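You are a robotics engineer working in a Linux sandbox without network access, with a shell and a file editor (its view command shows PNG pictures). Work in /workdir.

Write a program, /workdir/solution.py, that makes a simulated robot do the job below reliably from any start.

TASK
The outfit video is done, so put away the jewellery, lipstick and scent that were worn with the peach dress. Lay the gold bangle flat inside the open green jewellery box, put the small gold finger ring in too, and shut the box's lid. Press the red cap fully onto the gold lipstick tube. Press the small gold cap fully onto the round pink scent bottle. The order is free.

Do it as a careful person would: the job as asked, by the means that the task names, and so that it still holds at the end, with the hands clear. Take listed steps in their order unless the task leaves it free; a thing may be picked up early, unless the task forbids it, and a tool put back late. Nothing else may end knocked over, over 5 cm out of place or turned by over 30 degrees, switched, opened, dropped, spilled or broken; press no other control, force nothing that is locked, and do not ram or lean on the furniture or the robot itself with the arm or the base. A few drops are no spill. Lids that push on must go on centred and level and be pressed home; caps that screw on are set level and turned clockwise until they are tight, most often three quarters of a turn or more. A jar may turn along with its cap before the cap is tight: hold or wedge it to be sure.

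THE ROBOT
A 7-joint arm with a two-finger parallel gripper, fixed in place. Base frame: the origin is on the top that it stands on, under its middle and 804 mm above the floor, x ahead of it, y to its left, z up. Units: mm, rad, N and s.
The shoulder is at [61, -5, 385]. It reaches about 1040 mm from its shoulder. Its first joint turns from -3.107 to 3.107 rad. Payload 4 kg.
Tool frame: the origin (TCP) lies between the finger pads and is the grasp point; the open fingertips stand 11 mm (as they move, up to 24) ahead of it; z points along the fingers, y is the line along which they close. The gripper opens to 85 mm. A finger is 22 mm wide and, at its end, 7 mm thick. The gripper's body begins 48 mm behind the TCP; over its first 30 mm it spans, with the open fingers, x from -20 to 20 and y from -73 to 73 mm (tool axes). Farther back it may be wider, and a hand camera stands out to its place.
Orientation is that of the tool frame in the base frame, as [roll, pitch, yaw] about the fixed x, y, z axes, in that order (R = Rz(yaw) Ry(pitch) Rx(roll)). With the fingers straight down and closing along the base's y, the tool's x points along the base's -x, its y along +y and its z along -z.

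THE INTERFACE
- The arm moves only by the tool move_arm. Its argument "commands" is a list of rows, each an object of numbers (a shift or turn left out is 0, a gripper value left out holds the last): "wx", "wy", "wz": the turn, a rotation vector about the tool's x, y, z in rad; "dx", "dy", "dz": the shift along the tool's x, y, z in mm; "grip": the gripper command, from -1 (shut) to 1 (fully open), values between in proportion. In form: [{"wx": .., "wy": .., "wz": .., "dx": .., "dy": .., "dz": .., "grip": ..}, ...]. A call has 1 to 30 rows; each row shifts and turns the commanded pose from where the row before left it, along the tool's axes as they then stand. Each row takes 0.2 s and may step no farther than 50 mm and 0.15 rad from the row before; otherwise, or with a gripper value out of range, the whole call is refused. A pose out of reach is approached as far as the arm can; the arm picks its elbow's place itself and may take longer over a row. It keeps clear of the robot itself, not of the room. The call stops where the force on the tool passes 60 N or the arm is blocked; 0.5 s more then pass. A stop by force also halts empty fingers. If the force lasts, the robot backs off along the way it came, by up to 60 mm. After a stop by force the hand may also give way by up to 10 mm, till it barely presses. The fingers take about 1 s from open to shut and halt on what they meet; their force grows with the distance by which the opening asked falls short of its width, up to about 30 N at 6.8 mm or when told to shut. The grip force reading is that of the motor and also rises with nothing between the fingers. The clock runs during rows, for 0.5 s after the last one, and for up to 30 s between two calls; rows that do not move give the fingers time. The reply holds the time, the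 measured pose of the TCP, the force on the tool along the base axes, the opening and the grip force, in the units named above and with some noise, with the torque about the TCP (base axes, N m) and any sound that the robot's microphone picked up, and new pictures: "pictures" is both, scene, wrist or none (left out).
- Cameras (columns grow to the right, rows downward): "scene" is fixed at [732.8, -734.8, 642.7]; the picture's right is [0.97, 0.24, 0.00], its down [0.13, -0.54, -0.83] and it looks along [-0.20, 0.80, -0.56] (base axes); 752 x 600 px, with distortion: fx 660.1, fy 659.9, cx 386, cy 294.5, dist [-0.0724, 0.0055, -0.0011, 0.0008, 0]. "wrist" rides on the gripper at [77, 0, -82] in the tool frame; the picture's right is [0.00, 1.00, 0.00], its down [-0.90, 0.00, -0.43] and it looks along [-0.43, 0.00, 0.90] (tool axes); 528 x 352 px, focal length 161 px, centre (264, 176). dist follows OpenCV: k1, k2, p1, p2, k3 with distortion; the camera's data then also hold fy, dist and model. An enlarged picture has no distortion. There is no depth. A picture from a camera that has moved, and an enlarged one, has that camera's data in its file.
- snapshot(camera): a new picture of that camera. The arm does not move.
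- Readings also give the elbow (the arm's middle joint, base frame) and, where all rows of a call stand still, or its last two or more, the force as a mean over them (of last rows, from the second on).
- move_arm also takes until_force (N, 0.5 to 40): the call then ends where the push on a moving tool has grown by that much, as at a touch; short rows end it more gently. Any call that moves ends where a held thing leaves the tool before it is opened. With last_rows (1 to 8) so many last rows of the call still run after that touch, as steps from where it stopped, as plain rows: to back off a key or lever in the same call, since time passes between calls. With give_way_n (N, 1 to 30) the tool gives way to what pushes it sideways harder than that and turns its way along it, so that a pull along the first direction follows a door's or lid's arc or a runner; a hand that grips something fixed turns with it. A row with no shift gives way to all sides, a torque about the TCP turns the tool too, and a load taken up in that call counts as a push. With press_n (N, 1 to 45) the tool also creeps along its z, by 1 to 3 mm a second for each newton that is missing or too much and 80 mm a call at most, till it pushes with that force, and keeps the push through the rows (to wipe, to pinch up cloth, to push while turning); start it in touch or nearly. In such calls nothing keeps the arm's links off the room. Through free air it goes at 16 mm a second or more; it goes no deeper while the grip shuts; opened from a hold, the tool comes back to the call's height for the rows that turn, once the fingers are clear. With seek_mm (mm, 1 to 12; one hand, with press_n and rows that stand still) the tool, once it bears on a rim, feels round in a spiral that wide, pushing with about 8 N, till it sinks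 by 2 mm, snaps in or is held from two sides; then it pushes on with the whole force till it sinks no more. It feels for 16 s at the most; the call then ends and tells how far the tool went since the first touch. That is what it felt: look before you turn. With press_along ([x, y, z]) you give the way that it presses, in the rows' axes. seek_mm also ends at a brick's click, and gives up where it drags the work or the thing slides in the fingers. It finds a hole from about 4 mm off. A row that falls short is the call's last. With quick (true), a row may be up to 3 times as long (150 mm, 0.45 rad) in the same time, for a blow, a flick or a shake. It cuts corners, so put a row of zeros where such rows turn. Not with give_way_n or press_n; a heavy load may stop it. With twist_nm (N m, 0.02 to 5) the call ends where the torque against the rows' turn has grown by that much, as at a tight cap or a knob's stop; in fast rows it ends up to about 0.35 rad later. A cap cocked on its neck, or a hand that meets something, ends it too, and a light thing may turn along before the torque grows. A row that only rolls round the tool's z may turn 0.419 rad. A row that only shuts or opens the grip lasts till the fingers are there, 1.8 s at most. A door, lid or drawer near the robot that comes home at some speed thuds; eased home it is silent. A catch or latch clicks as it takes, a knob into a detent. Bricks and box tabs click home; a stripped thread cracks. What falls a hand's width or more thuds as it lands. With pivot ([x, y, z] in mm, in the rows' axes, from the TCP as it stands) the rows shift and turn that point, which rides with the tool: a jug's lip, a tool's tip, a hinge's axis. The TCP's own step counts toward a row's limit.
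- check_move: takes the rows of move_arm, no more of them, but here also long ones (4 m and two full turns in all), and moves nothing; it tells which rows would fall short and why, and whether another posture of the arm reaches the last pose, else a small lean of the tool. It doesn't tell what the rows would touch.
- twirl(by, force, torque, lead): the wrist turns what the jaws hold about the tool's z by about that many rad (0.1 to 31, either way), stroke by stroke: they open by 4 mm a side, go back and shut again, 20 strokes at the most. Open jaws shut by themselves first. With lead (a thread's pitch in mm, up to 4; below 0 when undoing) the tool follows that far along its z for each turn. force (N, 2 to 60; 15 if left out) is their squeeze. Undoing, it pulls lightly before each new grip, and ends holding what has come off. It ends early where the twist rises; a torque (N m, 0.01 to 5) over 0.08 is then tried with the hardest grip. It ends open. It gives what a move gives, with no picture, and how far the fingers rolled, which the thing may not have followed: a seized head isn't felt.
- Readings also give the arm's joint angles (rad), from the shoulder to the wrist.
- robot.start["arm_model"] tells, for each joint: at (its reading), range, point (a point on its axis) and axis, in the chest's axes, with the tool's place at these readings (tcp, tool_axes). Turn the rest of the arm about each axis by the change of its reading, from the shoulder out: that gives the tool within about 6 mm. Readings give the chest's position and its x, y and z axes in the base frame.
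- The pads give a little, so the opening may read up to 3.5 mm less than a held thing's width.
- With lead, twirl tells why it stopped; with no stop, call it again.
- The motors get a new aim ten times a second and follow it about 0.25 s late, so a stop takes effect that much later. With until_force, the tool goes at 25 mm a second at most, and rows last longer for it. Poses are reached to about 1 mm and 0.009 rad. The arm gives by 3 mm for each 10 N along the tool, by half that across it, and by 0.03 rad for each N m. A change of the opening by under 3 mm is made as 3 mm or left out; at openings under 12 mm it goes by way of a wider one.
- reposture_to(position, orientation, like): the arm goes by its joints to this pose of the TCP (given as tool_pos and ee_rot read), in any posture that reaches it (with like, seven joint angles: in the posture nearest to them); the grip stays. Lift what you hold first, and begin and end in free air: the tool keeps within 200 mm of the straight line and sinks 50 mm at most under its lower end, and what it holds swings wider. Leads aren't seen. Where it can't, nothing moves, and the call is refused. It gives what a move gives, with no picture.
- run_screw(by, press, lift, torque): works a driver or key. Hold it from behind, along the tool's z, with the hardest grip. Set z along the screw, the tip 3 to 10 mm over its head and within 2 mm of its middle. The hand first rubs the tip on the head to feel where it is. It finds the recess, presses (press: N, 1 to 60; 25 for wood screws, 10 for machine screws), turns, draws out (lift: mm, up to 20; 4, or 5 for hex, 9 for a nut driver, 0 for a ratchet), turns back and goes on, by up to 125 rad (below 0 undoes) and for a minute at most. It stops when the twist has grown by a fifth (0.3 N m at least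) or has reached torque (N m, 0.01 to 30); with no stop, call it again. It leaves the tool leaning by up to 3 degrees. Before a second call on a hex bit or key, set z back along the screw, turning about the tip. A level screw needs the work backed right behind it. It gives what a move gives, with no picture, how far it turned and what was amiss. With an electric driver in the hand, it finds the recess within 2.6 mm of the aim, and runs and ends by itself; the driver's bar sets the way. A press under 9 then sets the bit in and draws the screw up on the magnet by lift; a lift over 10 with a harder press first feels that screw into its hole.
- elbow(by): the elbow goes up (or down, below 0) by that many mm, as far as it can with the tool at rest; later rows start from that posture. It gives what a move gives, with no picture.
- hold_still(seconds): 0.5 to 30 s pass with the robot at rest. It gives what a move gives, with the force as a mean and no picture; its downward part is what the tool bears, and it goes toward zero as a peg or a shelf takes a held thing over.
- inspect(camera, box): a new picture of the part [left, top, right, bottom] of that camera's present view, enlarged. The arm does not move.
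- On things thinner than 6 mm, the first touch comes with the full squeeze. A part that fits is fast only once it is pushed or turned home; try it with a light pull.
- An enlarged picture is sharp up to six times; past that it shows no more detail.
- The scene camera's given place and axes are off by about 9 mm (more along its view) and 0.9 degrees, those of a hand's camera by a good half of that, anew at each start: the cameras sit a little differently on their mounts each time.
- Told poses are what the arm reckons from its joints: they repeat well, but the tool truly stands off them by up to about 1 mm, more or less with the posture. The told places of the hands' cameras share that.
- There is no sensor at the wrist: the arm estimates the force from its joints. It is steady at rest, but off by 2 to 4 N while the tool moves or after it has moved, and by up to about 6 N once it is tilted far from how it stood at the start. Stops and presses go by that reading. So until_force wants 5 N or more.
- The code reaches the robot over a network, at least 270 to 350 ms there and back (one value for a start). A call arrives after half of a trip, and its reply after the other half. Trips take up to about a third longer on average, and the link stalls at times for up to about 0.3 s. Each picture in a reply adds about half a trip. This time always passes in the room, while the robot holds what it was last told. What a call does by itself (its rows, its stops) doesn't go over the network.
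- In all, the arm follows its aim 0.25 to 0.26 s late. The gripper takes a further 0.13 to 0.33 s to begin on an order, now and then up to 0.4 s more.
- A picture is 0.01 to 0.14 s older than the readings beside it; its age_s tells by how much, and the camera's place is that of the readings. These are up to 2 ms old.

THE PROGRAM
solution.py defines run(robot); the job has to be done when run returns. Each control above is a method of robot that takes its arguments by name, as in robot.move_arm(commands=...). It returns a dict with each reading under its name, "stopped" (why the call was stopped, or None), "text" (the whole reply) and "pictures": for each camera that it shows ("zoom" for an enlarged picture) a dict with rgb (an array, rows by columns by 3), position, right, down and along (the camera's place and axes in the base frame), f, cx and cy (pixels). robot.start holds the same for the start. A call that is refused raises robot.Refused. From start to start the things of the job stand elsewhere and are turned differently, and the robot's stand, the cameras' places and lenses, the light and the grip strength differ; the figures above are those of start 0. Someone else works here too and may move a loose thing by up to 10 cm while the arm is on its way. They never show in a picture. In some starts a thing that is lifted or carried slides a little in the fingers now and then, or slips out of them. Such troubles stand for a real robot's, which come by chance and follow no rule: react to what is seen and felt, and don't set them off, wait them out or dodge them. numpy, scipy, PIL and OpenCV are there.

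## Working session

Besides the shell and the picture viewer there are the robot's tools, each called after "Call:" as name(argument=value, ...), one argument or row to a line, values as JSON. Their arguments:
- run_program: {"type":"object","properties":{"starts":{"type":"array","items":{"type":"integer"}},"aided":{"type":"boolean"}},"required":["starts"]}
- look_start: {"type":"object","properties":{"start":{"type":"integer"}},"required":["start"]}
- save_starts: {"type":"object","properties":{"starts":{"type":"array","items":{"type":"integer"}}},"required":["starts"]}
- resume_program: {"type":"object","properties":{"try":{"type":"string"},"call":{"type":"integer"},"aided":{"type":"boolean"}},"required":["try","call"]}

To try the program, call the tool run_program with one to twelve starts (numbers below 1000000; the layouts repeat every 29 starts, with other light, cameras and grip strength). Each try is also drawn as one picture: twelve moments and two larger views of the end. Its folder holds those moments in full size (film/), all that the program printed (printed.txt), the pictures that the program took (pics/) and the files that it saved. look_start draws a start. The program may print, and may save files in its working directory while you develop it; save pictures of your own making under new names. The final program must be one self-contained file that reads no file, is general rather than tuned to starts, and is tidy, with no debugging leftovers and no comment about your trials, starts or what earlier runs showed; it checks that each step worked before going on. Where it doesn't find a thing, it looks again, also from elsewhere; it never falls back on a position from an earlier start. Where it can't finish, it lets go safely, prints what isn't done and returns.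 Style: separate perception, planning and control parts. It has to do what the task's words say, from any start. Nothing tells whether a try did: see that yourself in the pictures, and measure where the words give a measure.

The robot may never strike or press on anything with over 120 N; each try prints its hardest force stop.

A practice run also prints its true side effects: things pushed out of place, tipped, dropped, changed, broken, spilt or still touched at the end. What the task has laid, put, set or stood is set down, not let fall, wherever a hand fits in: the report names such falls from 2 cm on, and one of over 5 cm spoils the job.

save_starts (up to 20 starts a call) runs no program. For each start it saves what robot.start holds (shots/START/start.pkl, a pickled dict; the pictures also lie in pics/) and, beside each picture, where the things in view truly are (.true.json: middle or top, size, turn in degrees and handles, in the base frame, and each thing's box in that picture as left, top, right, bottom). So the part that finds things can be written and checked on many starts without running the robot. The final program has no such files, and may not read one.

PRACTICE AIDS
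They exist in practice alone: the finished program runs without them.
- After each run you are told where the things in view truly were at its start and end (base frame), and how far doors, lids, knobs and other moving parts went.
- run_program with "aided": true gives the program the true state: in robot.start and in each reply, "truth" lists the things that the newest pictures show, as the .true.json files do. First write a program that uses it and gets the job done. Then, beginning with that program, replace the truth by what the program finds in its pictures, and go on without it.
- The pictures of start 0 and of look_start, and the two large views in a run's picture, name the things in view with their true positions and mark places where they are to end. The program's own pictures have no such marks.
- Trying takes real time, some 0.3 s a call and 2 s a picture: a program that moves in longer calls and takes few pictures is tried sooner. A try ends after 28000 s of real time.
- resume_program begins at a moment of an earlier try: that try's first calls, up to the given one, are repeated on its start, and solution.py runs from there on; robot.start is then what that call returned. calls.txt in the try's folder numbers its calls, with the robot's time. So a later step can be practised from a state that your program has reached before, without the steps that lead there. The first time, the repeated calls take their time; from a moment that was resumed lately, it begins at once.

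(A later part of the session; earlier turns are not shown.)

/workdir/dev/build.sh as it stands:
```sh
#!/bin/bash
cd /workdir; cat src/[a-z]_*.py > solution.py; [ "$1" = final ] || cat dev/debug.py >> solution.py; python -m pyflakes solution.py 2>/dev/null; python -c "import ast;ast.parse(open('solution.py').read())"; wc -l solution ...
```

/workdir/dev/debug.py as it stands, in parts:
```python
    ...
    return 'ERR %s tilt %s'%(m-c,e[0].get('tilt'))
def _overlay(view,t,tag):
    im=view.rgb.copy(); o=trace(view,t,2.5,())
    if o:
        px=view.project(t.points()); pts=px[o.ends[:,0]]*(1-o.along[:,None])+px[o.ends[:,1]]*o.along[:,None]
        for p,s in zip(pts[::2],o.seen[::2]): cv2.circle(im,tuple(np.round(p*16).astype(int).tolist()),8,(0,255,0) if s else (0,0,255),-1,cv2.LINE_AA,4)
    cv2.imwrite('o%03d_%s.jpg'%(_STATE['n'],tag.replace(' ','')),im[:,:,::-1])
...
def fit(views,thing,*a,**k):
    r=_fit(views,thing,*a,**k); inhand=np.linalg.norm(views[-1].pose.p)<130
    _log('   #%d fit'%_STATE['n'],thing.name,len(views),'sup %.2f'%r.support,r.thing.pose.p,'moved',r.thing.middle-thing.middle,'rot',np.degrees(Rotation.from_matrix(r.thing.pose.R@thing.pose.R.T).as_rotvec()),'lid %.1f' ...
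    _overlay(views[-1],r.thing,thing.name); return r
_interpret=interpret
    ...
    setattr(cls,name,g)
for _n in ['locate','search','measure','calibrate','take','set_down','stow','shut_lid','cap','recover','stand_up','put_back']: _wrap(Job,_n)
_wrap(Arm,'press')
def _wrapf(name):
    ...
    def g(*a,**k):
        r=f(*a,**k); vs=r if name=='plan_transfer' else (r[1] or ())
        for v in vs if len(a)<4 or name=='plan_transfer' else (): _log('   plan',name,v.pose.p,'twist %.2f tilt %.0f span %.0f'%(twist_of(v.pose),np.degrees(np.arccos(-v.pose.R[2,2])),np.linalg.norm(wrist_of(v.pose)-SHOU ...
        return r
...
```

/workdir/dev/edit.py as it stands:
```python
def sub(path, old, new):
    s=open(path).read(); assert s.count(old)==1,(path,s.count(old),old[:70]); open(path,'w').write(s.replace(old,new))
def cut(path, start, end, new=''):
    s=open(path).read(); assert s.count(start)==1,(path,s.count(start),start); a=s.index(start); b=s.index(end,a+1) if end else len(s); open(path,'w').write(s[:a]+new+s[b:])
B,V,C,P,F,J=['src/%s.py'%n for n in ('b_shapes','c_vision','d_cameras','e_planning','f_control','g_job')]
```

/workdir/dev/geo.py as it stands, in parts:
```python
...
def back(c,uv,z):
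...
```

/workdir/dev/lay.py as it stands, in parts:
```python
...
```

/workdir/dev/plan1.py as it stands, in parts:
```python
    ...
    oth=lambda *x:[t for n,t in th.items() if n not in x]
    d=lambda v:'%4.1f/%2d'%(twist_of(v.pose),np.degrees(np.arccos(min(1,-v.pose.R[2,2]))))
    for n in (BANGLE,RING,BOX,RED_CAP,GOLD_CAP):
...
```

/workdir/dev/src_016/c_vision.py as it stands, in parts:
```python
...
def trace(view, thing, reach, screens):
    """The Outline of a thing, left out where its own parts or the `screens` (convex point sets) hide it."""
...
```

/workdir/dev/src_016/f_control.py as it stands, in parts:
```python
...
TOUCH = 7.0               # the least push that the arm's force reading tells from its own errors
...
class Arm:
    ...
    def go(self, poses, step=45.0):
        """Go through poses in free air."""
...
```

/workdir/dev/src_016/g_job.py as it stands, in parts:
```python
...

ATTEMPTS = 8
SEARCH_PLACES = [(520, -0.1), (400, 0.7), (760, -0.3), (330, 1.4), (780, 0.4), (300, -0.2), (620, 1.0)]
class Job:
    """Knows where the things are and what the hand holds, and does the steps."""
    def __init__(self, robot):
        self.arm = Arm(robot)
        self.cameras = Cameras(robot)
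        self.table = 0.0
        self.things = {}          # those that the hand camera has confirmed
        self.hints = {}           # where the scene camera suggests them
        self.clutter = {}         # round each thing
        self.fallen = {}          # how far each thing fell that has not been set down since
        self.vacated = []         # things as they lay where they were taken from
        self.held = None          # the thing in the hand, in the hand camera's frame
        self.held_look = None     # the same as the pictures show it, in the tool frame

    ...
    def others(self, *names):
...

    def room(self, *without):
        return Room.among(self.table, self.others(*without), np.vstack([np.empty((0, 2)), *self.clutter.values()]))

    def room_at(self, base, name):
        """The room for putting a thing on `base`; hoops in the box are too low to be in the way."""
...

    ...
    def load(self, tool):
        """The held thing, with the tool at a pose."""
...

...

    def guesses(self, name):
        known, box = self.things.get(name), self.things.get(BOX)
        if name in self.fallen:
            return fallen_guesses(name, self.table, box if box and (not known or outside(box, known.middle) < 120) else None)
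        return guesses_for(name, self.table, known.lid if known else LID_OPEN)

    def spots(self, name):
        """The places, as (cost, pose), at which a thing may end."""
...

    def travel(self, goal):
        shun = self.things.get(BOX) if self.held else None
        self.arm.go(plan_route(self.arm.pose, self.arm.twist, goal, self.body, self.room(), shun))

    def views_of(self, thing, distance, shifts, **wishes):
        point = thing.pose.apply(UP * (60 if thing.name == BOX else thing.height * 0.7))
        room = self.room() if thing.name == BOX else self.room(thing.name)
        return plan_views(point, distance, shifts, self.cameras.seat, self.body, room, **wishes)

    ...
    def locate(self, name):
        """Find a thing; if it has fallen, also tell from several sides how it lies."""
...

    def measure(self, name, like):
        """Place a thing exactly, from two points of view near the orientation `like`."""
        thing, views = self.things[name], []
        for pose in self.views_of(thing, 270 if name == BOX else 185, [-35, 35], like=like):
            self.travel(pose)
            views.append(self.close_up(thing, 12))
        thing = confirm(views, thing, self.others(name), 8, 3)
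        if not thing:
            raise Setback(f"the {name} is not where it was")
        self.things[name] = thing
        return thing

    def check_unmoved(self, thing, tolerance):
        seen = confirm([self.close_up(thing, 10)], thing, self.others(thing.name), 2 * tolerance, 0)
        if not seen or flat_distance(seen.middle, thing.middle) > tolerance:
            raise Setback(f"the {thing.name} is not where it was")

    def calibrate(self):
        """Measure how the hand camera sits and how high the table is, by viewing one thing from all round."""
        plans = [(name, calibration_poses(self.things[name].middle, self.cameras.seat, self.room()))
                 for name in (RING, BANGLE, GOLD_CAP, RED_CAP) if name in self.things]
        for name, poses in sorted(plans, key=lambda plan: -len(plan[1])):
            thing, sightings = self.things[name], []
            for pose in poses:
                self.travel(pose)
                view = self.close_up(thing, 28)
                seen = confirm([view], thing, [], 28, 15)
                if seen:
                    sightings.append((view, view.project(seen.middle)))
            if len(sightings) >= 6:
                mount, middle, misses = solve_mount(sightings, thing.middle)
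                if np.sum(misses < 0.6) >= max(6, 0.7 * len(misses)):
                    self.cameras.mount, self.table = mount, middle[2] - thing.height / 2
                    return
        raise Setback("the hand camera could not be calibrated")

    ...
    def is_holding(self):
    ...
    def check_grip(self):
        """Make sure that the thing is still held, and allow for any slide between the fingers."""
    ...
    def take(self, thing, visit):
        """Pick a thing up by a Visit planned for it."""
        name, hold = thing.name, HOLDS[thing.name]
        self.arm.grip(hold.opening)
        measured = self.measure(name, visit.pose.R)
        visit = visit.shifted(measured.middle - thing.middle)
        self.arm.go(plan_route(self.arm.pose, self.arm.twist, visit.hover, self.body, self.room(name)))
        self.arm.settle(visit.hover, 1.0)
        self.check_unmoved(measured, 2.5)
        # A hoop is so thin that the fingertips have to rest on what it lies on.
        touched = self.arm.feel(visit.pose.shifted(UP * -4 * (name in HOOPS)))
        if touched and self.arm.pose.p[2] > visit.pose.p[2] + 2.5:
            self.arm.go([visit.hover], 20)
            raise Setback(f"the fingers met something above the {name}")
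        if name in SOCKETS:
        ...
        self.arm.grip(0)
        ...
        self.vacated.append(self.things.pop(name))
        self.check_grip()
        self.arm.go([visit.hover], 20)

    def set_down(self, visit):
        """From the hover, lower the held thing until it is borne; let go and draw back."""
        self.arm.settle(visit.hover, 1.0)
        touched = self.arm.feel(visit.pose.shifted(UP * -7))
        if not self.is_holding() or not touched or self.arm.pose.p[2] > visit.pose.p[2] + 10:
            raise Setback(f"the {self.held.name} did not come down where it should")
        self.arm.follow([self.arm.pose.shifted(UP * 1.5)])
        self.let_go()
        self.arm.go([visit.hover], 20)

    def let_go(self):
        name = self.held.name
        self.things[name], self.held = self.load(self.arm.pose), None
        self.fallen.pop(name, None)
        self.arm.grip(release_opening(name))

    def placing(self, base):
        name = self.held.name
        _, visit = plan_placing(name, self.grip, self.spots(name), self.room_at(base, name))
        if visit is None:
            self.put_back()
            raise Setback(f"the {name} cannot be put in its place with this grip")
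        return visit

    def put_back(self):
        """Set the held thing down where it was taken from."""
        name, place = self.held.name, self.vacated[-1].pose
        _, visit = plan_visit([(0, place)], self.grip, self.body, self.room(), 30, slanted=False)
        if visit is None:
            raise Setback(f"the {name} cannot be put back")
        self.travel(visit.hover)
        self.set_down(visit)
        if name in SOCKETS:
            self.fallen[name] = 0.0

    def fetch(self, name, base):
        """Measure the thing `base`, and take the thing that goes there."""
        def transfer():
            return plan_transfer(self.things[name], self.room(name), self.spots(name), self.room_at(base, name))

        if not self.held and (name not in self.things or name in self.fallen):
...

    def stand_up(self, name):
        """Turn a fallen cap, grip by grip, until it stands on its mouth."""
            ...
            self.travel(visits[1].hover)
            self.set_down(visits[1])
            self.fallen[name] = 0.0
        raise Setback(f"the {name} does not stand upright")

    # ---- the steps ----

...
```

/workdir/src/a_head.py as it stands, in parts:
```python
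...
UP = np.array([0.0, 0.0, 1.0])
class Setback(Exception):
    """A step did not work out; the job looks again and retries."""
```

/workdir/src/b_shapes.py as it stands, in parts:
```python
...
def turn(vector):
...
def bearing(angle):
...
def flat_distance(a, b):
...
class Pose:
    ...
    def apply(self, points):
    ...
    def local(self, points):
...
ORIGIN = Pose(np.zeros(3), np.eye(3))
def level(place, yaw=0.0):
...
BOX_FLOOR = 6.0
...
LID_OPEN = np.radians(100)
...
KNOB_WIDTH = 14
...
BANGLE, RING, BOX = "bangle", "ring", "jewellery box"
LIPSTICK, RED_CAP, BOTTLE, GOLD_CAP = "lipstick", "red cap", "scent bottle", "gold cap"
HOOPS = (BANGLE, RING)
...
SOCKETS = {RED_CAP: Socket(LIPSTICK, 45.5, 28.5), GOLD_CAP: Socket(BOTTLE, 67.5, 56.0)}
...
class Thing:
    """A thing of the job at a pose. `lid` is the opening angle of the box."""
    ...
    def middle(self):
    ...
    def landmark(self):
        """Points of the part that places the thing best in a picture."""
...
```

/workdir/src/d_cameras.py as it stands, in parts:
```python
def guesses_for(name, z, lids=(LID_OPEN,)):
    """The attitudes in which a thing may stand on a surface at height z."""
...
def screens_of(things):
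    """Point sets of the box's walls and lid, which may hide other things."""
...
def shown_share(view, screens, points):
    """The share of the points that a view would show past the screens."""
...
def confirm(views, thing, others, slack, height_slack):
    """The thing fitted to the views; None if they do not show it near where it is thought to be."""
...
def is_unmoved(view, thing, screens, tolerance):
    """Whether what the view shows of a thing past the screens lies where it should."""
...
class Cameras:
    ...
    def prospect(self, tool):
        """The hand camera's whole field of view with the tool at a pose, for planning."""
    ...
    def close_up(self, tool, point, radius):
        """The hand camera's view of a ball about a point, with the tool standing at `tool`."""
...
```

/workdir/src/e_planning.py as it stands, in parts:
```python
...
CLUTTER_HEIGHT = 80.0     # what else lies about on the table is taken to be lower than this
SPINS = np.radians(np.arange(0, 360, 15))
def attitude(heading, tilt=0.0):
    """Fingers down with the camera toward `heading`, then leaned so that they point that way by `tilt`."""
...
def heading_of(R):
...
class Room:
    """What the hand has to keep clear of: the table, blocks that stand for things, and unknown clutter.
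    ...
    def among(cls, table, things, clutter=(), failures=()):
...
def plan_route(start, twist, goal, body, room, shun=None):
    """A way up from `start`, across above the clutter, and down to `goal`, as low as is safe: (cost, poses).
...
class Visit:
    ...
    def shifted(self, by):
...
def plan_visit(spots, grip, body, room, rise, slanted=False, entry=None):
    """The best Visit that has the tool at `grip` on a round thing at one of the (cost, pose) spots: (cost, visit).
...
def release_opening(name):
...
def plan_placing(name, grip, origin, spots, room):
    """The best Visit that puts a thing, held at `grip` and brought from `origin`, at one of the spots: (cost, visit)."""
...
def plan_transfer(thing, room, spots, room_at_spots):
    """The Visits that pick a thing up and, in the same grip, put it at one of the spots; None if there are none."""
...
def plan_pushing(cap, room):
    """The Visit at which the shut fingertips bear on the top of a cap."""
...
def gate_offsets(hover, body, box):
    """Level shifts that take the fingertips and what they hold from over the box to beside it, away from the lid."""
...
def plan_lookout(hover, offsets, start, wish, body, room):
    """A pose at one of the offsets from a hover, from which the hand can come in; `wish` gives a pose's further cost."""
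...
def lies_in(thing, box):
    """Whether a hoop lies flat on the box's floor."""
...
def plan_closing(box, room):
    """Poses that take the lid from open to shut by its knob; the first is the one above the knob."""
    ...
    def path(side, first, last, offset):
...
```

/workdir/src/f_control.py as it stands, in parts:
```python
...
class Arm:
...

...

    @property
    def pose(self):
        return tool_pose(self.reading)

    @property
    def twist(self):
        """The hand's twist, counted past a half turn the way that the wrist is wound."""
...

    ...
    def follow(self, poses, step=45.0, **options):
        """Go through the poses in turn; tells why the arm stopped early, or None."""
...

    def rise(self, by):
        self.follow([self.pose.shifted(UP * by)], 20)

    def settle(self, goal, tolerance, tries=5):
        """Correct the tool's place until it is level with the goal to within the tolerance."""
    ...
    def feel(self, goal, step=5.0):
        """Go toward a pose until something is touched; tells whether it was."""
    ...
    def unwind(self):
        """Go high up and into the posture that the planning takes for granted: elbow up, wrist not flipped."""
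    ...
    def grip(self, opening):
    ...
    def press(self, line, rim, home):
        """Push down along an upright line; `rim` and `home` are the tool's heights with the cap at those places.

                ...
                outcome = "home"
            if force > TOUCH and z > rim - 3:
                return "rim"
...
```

View /tmp/t.png

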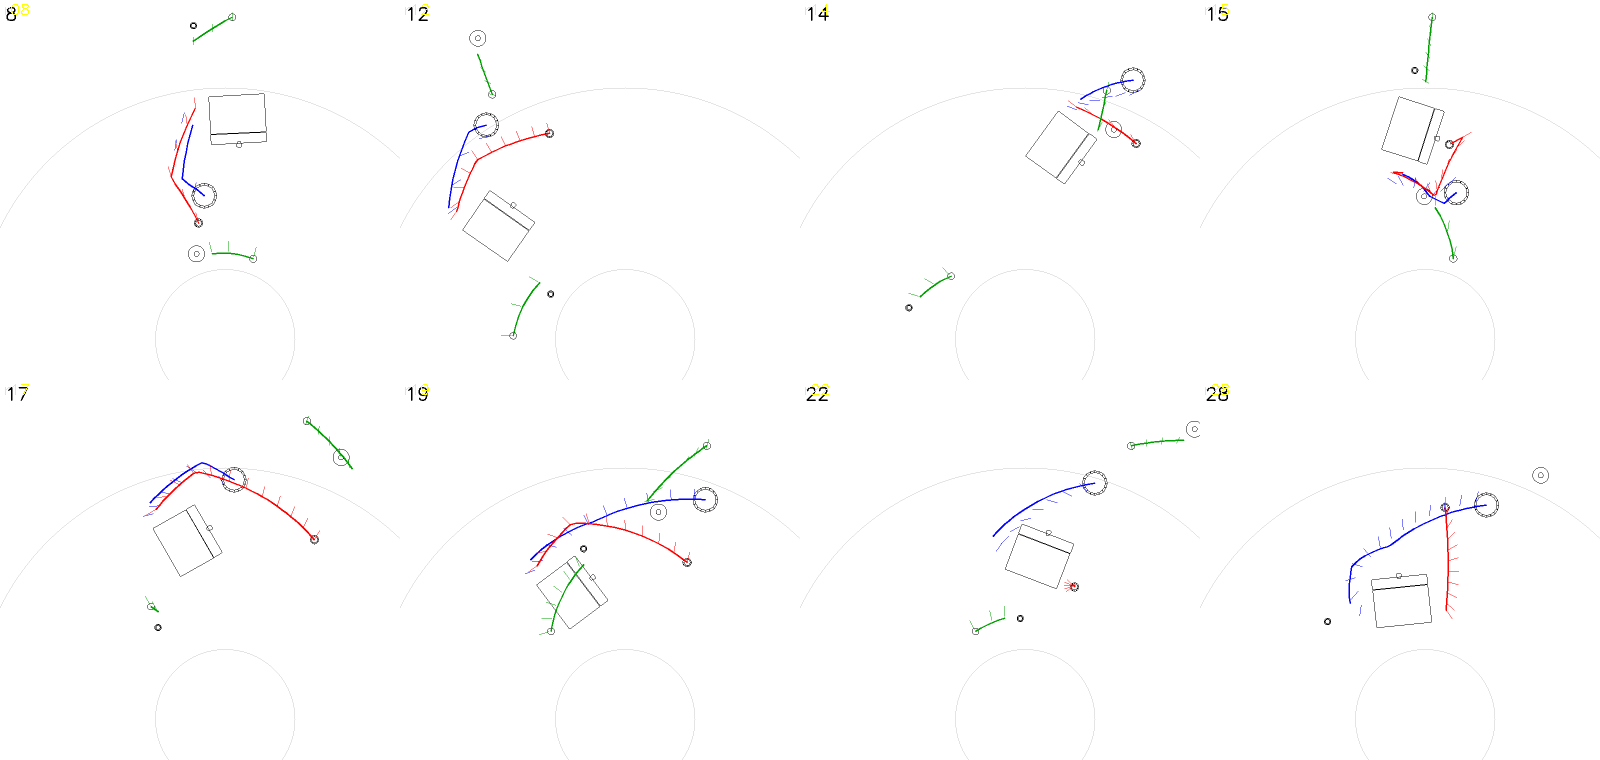

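```bash
cd /workdir; python - <<'E'
import sys; sys.path.insert(0,'dev')
from edit import *
sub(J,'ATTEMPTS = 8','ATTEMPTS = 10')
sub(J,'''        self.vacated = []         # things as they lay where they were taken from
''','''        self.vacated = []         # things as they lay where they were taken from
        self.failures = []        # poses of the tool at the setbacks of the present step
''')
sub(J,'''        return Room.among(self.table, self.others(*without), np.vstack([np.empty((0, 2)), *self.clutter.values()]))''',
'''        clutter = np.vstack([np.empty((0, 2)), *self.clutter.values()])
        return Room.among(self.table, self.others(*without), clutter, self.failures)''')
sub(J,'''    def guesses(self, name):''','''    @property
    def hand_screens(self):
        """What the hand and its load hide from the hand camera, in the tool frame."""
        return hand_screens(round(self.arm.opening)) + (self.load(ORIGIN).screens() if self.held else [])

    def guesses(self, name):''')
sub(J,'''        return guesses_for(name, self.table, known.lid if known else LID_OPEN)''','''        return guesses_for(name, self.table, self.lids)''')
sub(J,'''        self.held = None          # the''','''        self.lids = (LID_OPEN,)   # the angles at which the lid may be
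        self.held = None          # the''')
cut(J,'    def travel(self','    def views_of(','''    def route(self, goal, *without):
        shun = self.things.get(BOX) if self.held and self.held.name in HOOPS else None
        return plan_route(self.arm.pose, self.arm.twist, goal, self.body, self.room(*without), shun)

    def travel(self, goal, *without):
        _, poses = self.route(goal, *without)
        if poses is None:
            self.failures.append(goal)
            raise Setback("there is no clear way for the hand")
        self.arm.go(poses)

''')
cut(J,'    def check_unmoved(','    def calibrate(','''    def check_unmoved(self, thing, tolerance):
        screens = [self.arm.pose.apply(screen) for screen in self.hand_screens] + screens_of(self.others(thing.name))
        if not is_unmoved(self.close_up(thing, 10), thing, screens, tolerance):
            raise Setback(f"the {thing.name} is not where it was")

''')
sub(J,'''        self.arm.go(plan_route(self.arm.pose, self.arm.twist, visit.hover, self.body, self.room(name)))
''','''        self.travel(visit.hover, name)
''')
sub(J,'''        """Pick a thing up by a Visit planned for it."""''','''        """Pick a thing up by a Visit planned for it; gives the Visit as it was made."""''')
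sub(J,'''        self.check_grip()
        self.arm.go([visit.hover], 20)

    def set_down''','''        self.check_grip()
        self.arm.go([visit.hover], 20)
        return visit

    def set_down''')
cut(J,'    def set_down(','    def stand_up(','''    def set_down(self, visit):
        """From the hover, lower the held thing until it is borne; let go and draw back."""
        self.arm.settle(visit.hover, 1.0)
        self.arm.feel(visit.pose.shifted(UP * -12))
        if not self.is_holding():
            raise Setback(f"the {self.held.name} slipped out")
        self.arm.rise(1.0)
        self.let_go()
        self.arm.go([visit.hover], 20)

    def let_go(self):
        """Open the fingers; how the thing lies is unsure until it has been looked at."""
        name = self.held.name
        self.things[name], self.held, self.fallen[name] = self.load(self.arm.pose), None, 0.0
        self.arm.grip(release_opening(name))

    def put_back(self):
        """Set the held thing down where it was taken from."""
        self.check_grip()
        _, visit = plan_visit([(0, self.vacated[-1].pose)], self.grip, self.body, self.room(), 30)
        if visit is None:
            raise Setback(f"the {self.held.name} cannot be put back")
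        self.travel(visit.hover)
        self.set_down(visit)

    def transfer(self, name, base):
        visits = plan_transfer(self.things[name], self.room(name), self.spots(name), self.room_at(base, name))
        if visits is None:
            raise Setback(f"the hand cannot take the {name} as it lies")
        return visits

    def bring(self, name, base):
        """Take a thing that has been located and hold it over its place on `base`; gives the Visit there."""
        self.locate(base)
        self.measure(base, self.transfer(name, base)[1].pose.R)
        self.take(self.things[name], self.transfer(name, base)[0])
        target, room = self.things[base], self.room_at(base, name)
        _, visit = plan_placing(name, self.grip, self.arm.pose.p, self.spots(name), room)
        if visit is None:
            raise Setback(f"the {name} cannot be put in its place with this grip")

        def wish(pose):
            shown = shown_share(self.cameras.prospect(ORIGIN), self.hand_screens, pose.local(target.landmark()))
            return 3 * max(0, 0.7 - shown) + self.route(pose)[0]

        offsets = gate_offsets(visit.hover, self.body, target) if base == BOX else [45 * bearing(a) for a in SPINS[::3]]
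        self.travel(plan_lookout(visit.hover, offsets, self.arm.pose, wish, self.body, room))
        self.check_unmoved(target, 5 if base == BOX else 2)
        self.check_grip()
        self.arm.go([visit.hover], 15)
        return visit

''')
sub(J,'''            self.set_down(visits[1])
            self.fallen[name] = 0.0
''','''            self.set_down(visits[1])
''')
cut(J,'    # ---- the steps ----',None,'''    def lay_again(self, hoop):
        """Lift a hoop that has fallen into the box and set it down properly, if the fingers fit round it."""
        room = self.room(hoop.name)
        visits = plan_transfer(hoop, room, [(0, hoop.pose)], room)
        if visits:
            self.set_down(self.take(hoop, visits[0]))

    def push_home(self, cap):
        """Press a cap that sits loosely on its place, from above with the shut fingers."""
        self.arm.grip(0)
        visit = plan_pushing(cap, self.room(cap.name, SOCKETS[cap.name].base))
        self.travel(visit.hover)
        self.arm.settle(visit.hover, 1.0)
        self.check_unmoved(cap, 3)
        self.arm.go([visit.pose.shifted(UP * 4)], 5)
        self.arm.press(visit.pose, np.inf, visit.pose.p[2] - self.gap_under(cap))
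        self.arm.go([visit.hover], 20)

    def gap_under(self, cap):
        """How far a cap stands above its home."""
        socket = SOCKETS[cap.name]
        return cap.pose.p[2] - self.things[socket.base].pose.p[2] - socket.home

    # ---- the steps ----

    def stow(self, name):
        """Lay the bangle or the ring in the box."""
        hoop = self.locate(name)
        if BOX not in self.things or not lies_in(hoop, self.things[BOX]):
            self.set_down(self.bring(name, BOX))
        elif self.fallen.get(name, 0) > HARMLESS_FALL:
            self.lay_again(hoop)
        box = self.things[BOX]
        self.things[name] = Thing(name, level([*self.things[name].middle[:2], box.pose.p[2] + BOX_FLOOR]))
        if not lies_in(self.measure(name, self.arm.pose.R), box):
            raise Setback(f"the {name} does not lie flat in the box")
        self.fallen.pop(name, None)

    def shut_lid(self):
        """Ease the lid down by its knob."""
        box = self.locate(BOX)
        if box.lid > LID_SHUT:
            self.arm.grip(KNOB_WIDTH + 16)
            box = self.measure(BOX, plan_closing(box, self.room(BOX, *HOOPS))[0].R)
            above, first, *arc = plan_closing(box, self.room(BOX, *HOOPS))
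            self.travel(above)
            self.arm.settle(above, 1.0, 3)
            self.check_unmoved(box, 5)
            self.lids = (LID_OPEN, 0.0)
            if self.arm.feel(first):
                raise Setback("the fingers met the lid")
            self.arm.settle(first, 1.0, 2)
            self.arm.grip(0)
            if abs(self.arm.opening - KNOB_WIDTH) > 4.5:
                self.arm.grip(KNOB_WIDTH + 16)
                raise Setback("the fingers did not close on the knob")
            self.arm.follow(arc[:-1], 5)
            self.arm.feel(arc[-1].shifted(UP * -6), 1.0)
            self.things[BOX], short = replace(box, lid=0.0), self.arm.pose.p[2] - arc[-1].p[2]
            self.arm.grip(KNOB_WIDTH + 16)
            self.arm.rise(50)
            if short > 6:
                raise Setback("the lid did not come right down")
        if self.measure(BOX, self.arm.pose.R).lid > LID_SHUT:
            raise Setback("the lid is not shut")

    def put_on(self, name):
        """Take a cap, guide it onto its place and press; tells whether it snapped."""
        socket = SOCKETS[name]
        if name in self.fallen:
            self.stand_up(name)
        else:
            self.locate(name)
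        visit = self.bring(name, socket.base)
        mouth = self.check_grip().pose.apply(self.held.pose.p)
        home = self.arm.pose.shifted(self.things[socket.base].pose.apply(UP * socket.home) - mouth)
        rim = home.p[2] + socket.rim - socket.home
        for offset in [(0, 0), (0.7, 0), (-0.7, 0), (0, 0.7), (0, -0.7), (1.5, 0), (-1.5, 0)]:
            line = home.shifted(turn(UP * heading_of(home.R)) @ [*offset, 0])
            self.arm.settle(line.shifted(UP * (rim + 4 - line.p[2])), 0.35)
            outcome = self.arm.press(line, rim, home.p[2])
            if not self.is_holding():
                raise Setback(f"the {name} slipped out")
            if outcome != "rim":
                self.let_go()
                self.arm.rise(45)
                return outcome == "home"
            self.arm.rise(8)
        self.arm.go([visit.hover], 20)
        raise Setback(f"the {name} catches on the rim")

    def seated(self, name):
        """The cap, measured, if it sits on the thing that it belongs to; else None."""
        socket = SOCKETS[name]
        cap, base = self.things.get(name), self.things.get(socket.base)
        if not cap or not base or flat_distance(cap.middle, base.middle) > 15:
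            return None
        views = self.views_from_two_sides(cap, attitude(heading_of(self.arm.pose.R), 0.5))
        guesses = [Thing(name, base.pose.shifted(UP * height)) for height in np.arange(socket.home, socket.rim + 12, 4)]
        best = max((fit(views, guess, (1, 1, 3), 2.5) for guess in guesses), key=lambda result: result.support)
        if best.support < 0.55:
            return None
        self.things[name] = best.thing
        return best.thing

    def cap(self, name):
        """Press a cap fully onto the thing that it belongs to."""
        snapped = False
        cap = self.seated(name)
        if not cap:
            snapped = self.put_on(name)
            cap = self.seated(name)
        if cap and (not snapped or self.gap_under(cap) > CAP_GAP):
            self.push_home(cap)
            cap = self.seated(name)
        if not cap or self.gap_under(cap) > CAP_GAP:
            raise Setback(f"the {name} is not on")

    def withdraw(self):
        """Note a thing that has slipped out, put back one that is still held, and get the hand clear."""
        if self.held and not self.is_holding():
            name, place = self.held.name, self.load(self.arm.pose).pose.p
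            self.things[name], self.held = Thing(name, level([*place[:2], self.table])), None
            self.fallen[name] = place[2] - self.table
        if self.held:
            self.put_back()
        self.arm.rise(max(0, self.table + CLUTTER_HEIGHT - self.arm.pose.apply(self.body)[:, 2].min()))
        self.arm.unwind()

    def attempt(self, step, *arguments):
        """Do a step, retrying after setbacks; tells whether it got done."""
        self.failures = []
        for _ in range(ATTEMPTS):
            try:
                self.withdraw()
                step(*arguments)
                return True
            except Setback as setback:
                print(f"Setback: {setback}.")
                self.failures.append(self.arm.pose)
        return False


def run(robot):
    job = Job(robot)
    job.attempt(job.get_bearings)
    done = {"the bangle is not in the box": job.attempt(job.stow, BANGLE),
            "the ring is not in the box": job.attempt(job.stow, RING)}
    done |= {"the lid is not shut": all(done.values()) and job.attempt(job.shut_lid),
             "the lipstick is not capped": job.attempt(job.cap, RED_CAP),
             "the scent is not capped": job.attempt(job.cap, GOLD_CAP),
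             "the hand is not clear": job.attempt(job.withdraw)}
    left = [what for what, succeeded in done.items() if not succeeded]
    print("Not done: " + "; ".join(left) + "." if left else "All done.")
''')
cut(J,'    def measure(self','    def check_unmoved(','''    def views_from_two_sides(self, thing, like):
        """Close views of a thing from two places near the orientation `like`."""
        views = []
        for pose in self.views_of(thing, 270 if thing.name == BOX else 185, [-35, 35], like=like):
            self.travel(pose)
            views.append(self.close_up(thing, 12))
        return views

    def measure(self, name, like):
        """Place a thing exactly, with the hand near the orientation `like`."""
        thing = confirm(self.views_from_two_sides(self.things[name], like), self.things[name], self.others(name), 8, 3)
        if not thing:
            raise Setback(f"the {name} is not where it was")
        self.things[name] = thing
        return thing

''')
sub(J,'ATTEMPTS = 10\n','''ATTEMPTS = 10
HARMLESS_FALL = 25.0
LID_SHUT = 0.03           # the largest angle that is measured on a shut lid
CAP_GAP = 2.5             # the largest gap that is measured under a cap that is home
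''')
sub(F,'''            if force > TOUCH and z > rim - 3:''','''            if force > TOUCH and z > rim - 3:''')
sub(F,'''    def rise(self, by):
        self.follow([self.pose.shifted(UP * by)], 20)''','''    def rise(self, by):
        if by > 0.5:
            self.follow([self.pose.shifted(UP * by)], 20)''')
sub('dev/debug.py',"'recover','stand_up','put_back']","'stand_up','put_back','put_on','seated','push_home','lay_again','check_unmoved','bring']")
sub('dev/debug.py',"np.arccos(-v.pose.R[2,2])","np.arccos(min(1,-v.pose.R[2,2]))")
sub('dev/debug.py',"vs=r if name=='plan_transfer'","vs=(r or ()) if name=='plan_transfer'")
sub('dev/debug.py',"""    _overlay(views[-1],r.thing,thing.name); return r""","""    _overlay(views[-1],r.thing,thing.name,a[2] if len(a)>2 else ()); return r""")
sub('dev/debug.py',"""def _overlay(view,t,tag):
    im=view.rgb.copy(); o=trace(view,t,2.5,())""","""def _overlay(view,t,tag,screens=()):
    im=view.rgb.copy(); o=trace(view,t,2.5,screens)""")
E
dev/build.sh
```

```text
1896 solution.py
```

Call:
run_program(
  starts=[20,5,15],
  aided=true,
)

```text
start 20: the program ran to its end; ended at 469 s after 284 calls; force stops 0; side effects: none; picture: runs/017_start20/film.png
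truly, at the start (base frame, mm): bangle middle [531.0, -136.0, -1.0], turned -82.0 degrees; jewellery box top [333.0, 97.0, 2.0], turned 55.0 degrees; ring middle [586.0, -281.0, -2.0], turned -15.0 degrees; jewellery box middle [333.0, 97.0, 21.0], turned 55.0 degrees; jewellery box lid middle [373.0, 154.0, 105.0], turned to 100.0 degrees (shut 0.0, open 100.0); red lipstick middle [167.0, 242.0, 28.0], turned 20.0 degrees; rose scent bottle middle [717.0, -327.0, 31.0], turned -77.0 degrees; polish lid middle [339.0, -170.0, 11.0], turned 135.0 degrees; polish tin middle [339.0, -170.0, 4.0], turned 135.0 degrees; polish dauber middle [283.0, -99.0, 33.0], turned 135.0 degrees; rose scent cap middle [771.0, -233.0, 7.0], turned 135.0 degrees; shoe brush middle [230.0, -194.0, 16.0], turned 140.0 degrees
truly, at the end (base frame, mm): jewellery box middle [334.0, 98.0, 21.0], turned 55.0 degrees; jewellery box lid middle [332.0, 95.0, 52.0], turned to -0.0 degrees (shut 0.0, open 100.0); red lipstick middle [167.0, 242.0, 28.0], turned 20.0 degrees; rose scent bottle middle [717.0, -326.0, 31.0], turned -77.0 degrees; rose scent cap middle [717.0, -326.0, 63.0], turned 90.0 degrees; right yoke tassel cord middle [662.0, -626.0, 1.0]; polish lid middle [339.0, -170.0, 11.0], turned 135.0 degrees; polish tin middle [339.0, -170.0, 4.0], turned 135.0 degrees; right neck tassel cord middle [629.0, -694.0, 1.0]; left neck tassel cord middle [592.0, -716.0, 1.0]; polish dauber middle [283.0, -99.0, 33.0], turned 135.0 degrees; shoe brush middle [230.0, -194.0, 16.0], turned 140.0 degrees
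truly, parts that move: jewellery box lid turns from 0 (shut) to 100 (open) degrees: 100 at the start, -0 to 100 on the way, -0 at the end; third bench drawer slides from 0 (shut) to 340 (open) mm: -0 at the start, -0 to -0 on the way, -0 at the end
All done.

start 5: the program ran to its end; ended at 498 s after 288 calls; force stops 0; side effects: none; picture: runs/017_start5/film.png
truly, at the start (base frame, mm): bangle middle [662.0, -235.0, -1.0], turned -37.0 degrees; jewellery box top [617.0, 25.0, 2.0], turned 40.0 degrees; ring middle [680.0, -129.0, -2.0], turned 36.0 degrees; jewellery box middle [617.0, 25.0, 21.0], turned 40.0 degrees; jewellery box lid middle [670.0, 70.0, 105.0], turned to 100.0 degrees (shut 0.0, open 100.0); red lipstick middle [404.0, 260.0, 28.0], turned -77.0 degrees; rose scent bottle middle [776.0, -242.0, 31.0], turned 35.0 degrees; polish dauber middle [354.0, -99.0, 33.0], turned 135.0 degrees; polish lid middle [410.0, -170.0, 11.0], turned 135.0 degrees; polish tin middle [410.0, -170.0, 4.0], turned 135.0 degrees; red lipstick cap middle [311.0, 212.0, 16.0], turned 135.0 degrees; shoe brush middle [301.0, -194.0, 16.0], turned 140.0 degrees; third bench drawer middle [481.0, -67.0, -131.0], slid to -0.0 (shut 0.0, open 340.0)
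truly, at the end (base frame, mm): jewellery box middle [618.0, 25.0, 21.0], turned 40.0 degrees; jewellery box lid middle [615.0, 22.0, 52.0], turned to -0.0 degrees (shut 0.0, open 100.0); red lipstick middle [404.0, 259.0, 28.0], turned -77.0 degrees; rose scent bottle middle [776.0, -242.0, 31.0], turned 35.0 degrees; rose scent cap middle [776.0, -242.0, 63.0], turned 152.0 degrees; polish lid middle [410.0, -170.0, 11.0], turned 135.0 degrees; polish tin middle [410.0, -170.0, 4.0], turned 135.0 degrees; second bench drawer middle [838.0, -424.0, -131.0], slid to 0.0 (shut 0.0, open 340.0); right yoke tassel cord middle [733.0, -626.0, 1.0]; third bench drawer middle [481.0, -67.0, -131.0], slid to -0.0 (shut 0.0, open 340.0); polish dauber middle [354.0, -99.0, 33.0], turned 135.0 degrees; shoe brush middle [301.0, -194.0, 16.0], turned 140.0 degrees; right neck tassel cord middle [700.0, -694.0, 1.0]
truly, parts that move: jewellery box lid turns from 0 (shut) to 100 (open) degrees: 100 at the start, -0 to 100 on the way, -0 at the end; third bench drawer slides from 0 (shut) to 340 (open) mm: -0 at the start, -0 to -0 on the way, -0 at the end; second bench drawer slides from 0 (shut) to 340 (open) mm: 0 at the start, 0 to 0 on the way, 0 at the end; fourth bench drawer slides from 0 (shut) to 340 (open) mm: 0 at the start, 0 to 0 on the way, 0 at the end
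Setback: the arm stopped in row 7: the held thing left the tool; the commanded pose is now the measured one.
All done.

start 15: the program ran to its end; ended at 637 s after 345 calls; force stops 0; side effects: none; picture: runs/017_start15/film.png
truly, at the start (base frame, mm): bangle middle [479.0, -89.0, 3.0], turned 107.0 degrees; jewellery box top [661.0, 49.0, 6.0], turned -108.0 degrees; ring middle [616.0, -69.0, 2.0], turned -79.0 degrees; jewellery box middle [661.0, 49.0, 25.0], turned -108.0 degrees; jewellery box lid middle [640.0, -17.0, 109.0], turned to 100.0 degrees (shut 0.0, open 100.0); red lipstick middle [828.0, 30.0, 32.0], turned 166.0 degrees; rose scent bottle middle [468.0, 3.0, 35.0], turned 6.0 degrees; polish lid middle [640.0, 180.0, 15.0], turned 0.0 degrees; polish tin middle [640.0, 180.0, 8.0], turned 0.0 degrees; boot lace end middle [611.0, 494.0, 181.0]; polish dauber middle [730.0, 170.0, 37.0], turned 0.0 degrees; shoe brush middle [700.0, 275.0, 20.0], turned 5.0 degrees; boot lace end middle [689.0, 494.0, 181.0]; boot lace end middle [721.0, 489.0, 181.0]; laced boot middle [647.0, 481.0, 118.0], turned 90.0 degrees
truly, at the end (base frame, mm): bangle middle [674.0, 44.0, 9.0], turned -121.0 degrees; ring middle [631.0, -67.0, 2.0], turned -75.0 degrees; jewellery box middle [661.0, 49.0, 25.0], turned -108.0 degrees; jewellery box lid middle [640.0, -17.0, 109.0], turned to 100.0 degrees (shut 0.0, open 100.0); red lipstick middle [829.0, 30.0, 32.0], turned 166.0 degrees; rose scent bottle middle [468.0, 2.0, 35.0], turned 6.0 degrees; rose scent cap middle [468.0, 2.0, 67.0], turned -57.0 degrees; polish lid middle [640.0, 180.0, 15.0], turned 0.0 degrees; polish tin middle [640.0, 180.0, 8.0], turned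 0.0 degrees; polish dauber middle [730.0, 170.0, 37.0], turned 0.0 degrees; third bench drawer middle [663.0, 58.0, -127.0], slid to -0.0 (shut 0.0, open 340.0); second bench drawer middle [158.0, 58.0, -127.0], slid to 0.0 (shut 0.0, open 340.0); shoe brush middle [700.0, 275.0, 20.0], turned 5.0 degrees; red lipstick cap middle [829.0, 30.0, 49.0], turned 60.0 degrees
truly, parts that move: jewellery box lid turns from 0 (shut) to 100 (open) degrees: 100 at the start, 100 to 100 on the way, 100 at the end; third bench drawer slides from 0 (shut) to 340 (open) mm: -0 at the start, -0 to -0 on the way, -0 at the end; second bench drawer slides from 0 (shut) to 340 (open) mm: 0 at the start, 0 to 0 on the way, 0 at the end; fourth bench drawer slides from 0 (shut) to 340 (open) mm: 0 at the start, 0 to 0 on the way, 0 at the end
Setback: there is no clear way for the hand.
Setback: the fingers did not close on the ring.
Setback: the fingers did not close on the ring.
Setback: there is no clear way for the hand.
Setback: the fingers did not close on the ring.
Setback: the fingers did not close on the ring.
Setback: the hand cannot take the ring as it lies.
Setback: the hand cannot take the ring as it lies.
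Setback: the hand cannot take the ring as it lies.
Setback: the hand cannot take the ring as it lies.
Not done: the ring is not in the box; the lid is not shut.
```

```bash
cd /workdir; awk '/> stow ring/{f=1} f' runs/017_start15/log.txt | grep -vE '^> (search|locate)|detect' | sed -e 's/q \[[^]]*\]//' | cut -c1-190 | grep -E 'plan|SETBACK|TRUTH| F |g=|fit ring|> take' | head -60; ls runs/017_start15 | grep ring | tr '\n' ' '
```

```text
   #90 fit ring 1 sup 1.00 [615.43 -69.22  -0.71] moved [ 0.01  0.21 -0.44] rot [0. 0. 0.]  ERR [-0.57 -0.22 -0.81] tilt 0
   plan plan_transfer [615.42 -69.21  25.41] twist -0.81 tilt 16 span 618 
   plan plan_transfer [673.73  43.3   29.22] twist 1.31 tilt 16 span 634 
   plan plan_transfer [615.42 -69.21  25.41] twist -0.81 tilt 16 span 618 
   plan plan_transfer [673.73  43.3   32.08] twist 1.32 tilt 16 span 634 
> take #97 cpu 28
   #98 t 203.2 rows 1 g=-0.11  [702.1, 74.7, 236.1] [-3.141, 0.283, 1.52] f [-0.2, -1.9, 0.4] w 38.3   
< measure SETBACK there is no clear way for the hand
< take SETBACK there is no clear way for the hand
< bring SETBACK there is no clear way for the hand
< stow SETBACK there is no clear way for the hand
   #101 fit ring 1 sup 1.00 [615.43 -69.49  -0.65] moved [-0.19  0.03 -0.37] rot [0. 0. 0.]  ERR [-0.57 -0.49 -0.75] tilt 0
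   plan plan_transfer [615.42 -69.48  25.47] twist -0.81 tilt 16 span 618 
   plan plan_transfer [673.73  43.3   29.24] twist 1.31 tilt 16 span 634 
   plan plan_transfer [615.42 -69.48  25.47] twist -0.81 tilt 16 span 618 
   plan plan_transfer [673.73  43.3   32.23] twist 1.32 tilt 16 span 633 
> take #108 cpu 30
   #109 t 225.5 rows 1 g=-0.11  [702.1, 74.8, 235.9] [-3.138, 0.281, 1.522] f [-1.0, -0.8, 0.7] w 38.3   
   #114 fit ring 2 sup 0.99 [615.97 -69.34   0.18] moved [-0.23 -0.26  0.83] rot [0. 0. 0.]  ERR [-0.03 -0.34  0.08] tilt 0
   #116 fit ring 1 sup 0.99 [615.68 -69.27  -0.08] moved [-0.29  0.07 -0.26] rot [0. 0. 0.]  ERR [-0.32 -0.27 -0.18] tilt 0
   #117 t 246.9 rows 5  F [615.7, -69.8, 24.8] [3.141, 0.278, -1.051] f [-0.7, -1.1, 5.8] w 38.9   
   #118 t 249.0 rows 1 g=-1.00  [618.1, -70.7, 29.1] [-3.138, 0.279, -1.044] f [1.0, 0.0, 3.0] w 0.0   stopped in row 1: the held thing left the tool; the commanded pose is now the measured 
   #119 t 250.8 rows 1 g=-0.11  [618.3, -71.2, 28.6] [-3.138, 0.279, -1.044] f [0.2, 0.7, 0.2] w 38.1   
< take SETBACK the fingers did not close on the ring
< bring SETBACK the fingers did not close on the ring
< stow SETBACK the fingers did not close on the ring
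   #124 fit ring 1 sup 0.99 [614.75 -70.89  -0.72] moved [-0.17  0.09 -0.45] rot [0. 0. 0.]  ERR [-1.25 -0.89 -0.82] tilt 0
   plan plan_transfer [614.74 -70.88  25.4 ] twist -0.81 tilt 16 span 618 
   plan plan_transfer [673.73  43.3   28.99] twist 1.31 tilt 16 span 634 
   plan plan_transfer [614.74 -70.88  25.4 ] twist -0.81 tilt 16 span 618 
   plan plan_transfer [673.73  43.3   32.  ] twist 1.32 tilt 16 span 633 
> take #131 cpu 33
   #132 t 274.5 rows 1 g=-0.11  [701.8, 75.0, 235.7] [3.141, 0.286, 1.52] f [-0.6, -2.8, 1.5] w 38.1   
   #137 fit ring 2 sup 0.99 [615.43 -70.58  -0.39] moved [-0.09 -0.1   0.34] rot [0. 0. 0.]  ERR [-0.57 -0.58 -0.49] tilt 0
   #140 fit ring 1 sup 0.97 [614.81 -70.27  -0.3 ] moved [-0.61  0.31  0.09] rot [0. 0. 0.]  ERR [-1.19 -0.27 -0.4 ] tilt 0
   #141 t 297.6 rows 5  F [615.3, -71.0, 24.7] [-3.14, 0.283, -1.049] f [0.4, 0.3, 4.4] w 38.1   stopped in row 5: the force on the tool changed by as much as was asked; the commanded pose n
   #142 TRUTH ring [616.0, -70.0, 2.0] (#141) -> [619.0, -68.0, 2.0] tilt 0
   #142 t 299.8 rows 1 g=-1.00  [616.6, -72.9, 29.6] [-3.14, 0.277, -1.051] f [-0.4, 0.9, 2.4] w 0.0   stopped in row 1: the held thing left the tool; the commanded pose is now the measured 
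   #143 t 301.4 rows 1 g=-0.11  [616.6, -72.9, 29.5] [-3.14, 0.279, -1.051] f [1.8, 0.0, 1.3] w 38.1   
< take SETBACK the fingers did not close on the ring
< bring SETBACK the fingers did not close on the ring
< stow SETBACK the fingers did not close on the ring
   #148 fit ring 1 sup 0.97 [620.62 -67.67  -0.7 ] moved [-0.33 -0.01 -0.42] rot [0. 0. 0.]  ERR [-0.38 -0.67 -0.8 ] tilt 0
   plan plan_transfer [620.62 -67.66  25.42] twist -0.82 tilt 16 span 623 
   plan plan_transfer [673.73  43.3   28.86] twist 1.31 tilt 16 span 634 
   plan plan_transfer [620.62 -67.66  25.42] twist -0.82 tilt 16 span 623 
   plan plan_transfer [673.73  43.3   32.04] twist 1.32 tilt 16 span 633 
> take #155 cpu 35
   #156 t 325.2 rows 1 g=-0.11  [701.8, 74.7, 235.3] [3.138, 0.283, 1.515] f [-0.5, 0.0, 0.8] w 38.1   
   #161 fit ring 2 sup 0.99 [621.11 -67.36  -0.3 ] moved [-0.06 -0.13  0.4 ] rot [0. 0. 0.]  ERR [ 0.11 -0.36 -0.4 ] tilt 0
< take SETBACK there is no clear way for the hand
< bring SETBACK there is no clear way for the hand
< stow SETBACK there is no clear way for the hand
   #164 fit ring 1 sup 0.99 [620.6  -67.73  -0.78] moved [-0.33  0.12 -0.51] rot [0. 0. 0.]  ERR [-0.4  -0.73 -0.88] tilt 0
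   plan plan_transfer [620.6  -67.72  25.34] twist -0.82 tilt 16 span 623 
   plan plan_transfer [673.73  43.3   28.9 ] twist 1.31 tilt 16 span 634 
   plan plan_transfer [613.56 -69.62  25.44] twist 0.54 tilt 32 span 422 
   plan plan_transfer [672.14  51.47  31.88] twist -2.18 tilt 32 span 700 
> take #171 cpu 37
   #172 t 364.9 rows 1 g=-0.11  [702.3, 75.5, 235.5] [-3.141, 0.284, 1.52] f [-1.4, -2.3, 0.2] w 38.1   
o028_ring.jpg o030_ring.jpg o032_ring.jpg o034_ring.jpg o036_ring.jpg o038_ring.jpg o040_ring.jpg o042_ring.jpg o044_ring.jpg o046_ring.jpg o048_ring.jpg o051_ring.jpg o090_ring.jpg o101_ring.jpg o114_ring.jpg o116_ring.jpg o124_ring.jpg o137_ring.jpg o140_ring.jpg o148_ring.jpg o161_ring.jpg o164_ring.jpg o176_ring.jpg o178_ring.jpg o189_ring.jpg o201_ring.jpg o203_ring.jpg o213_ring.jpg o219_ring.jpg o225_ring.jpg o231_ring.jpg 
```

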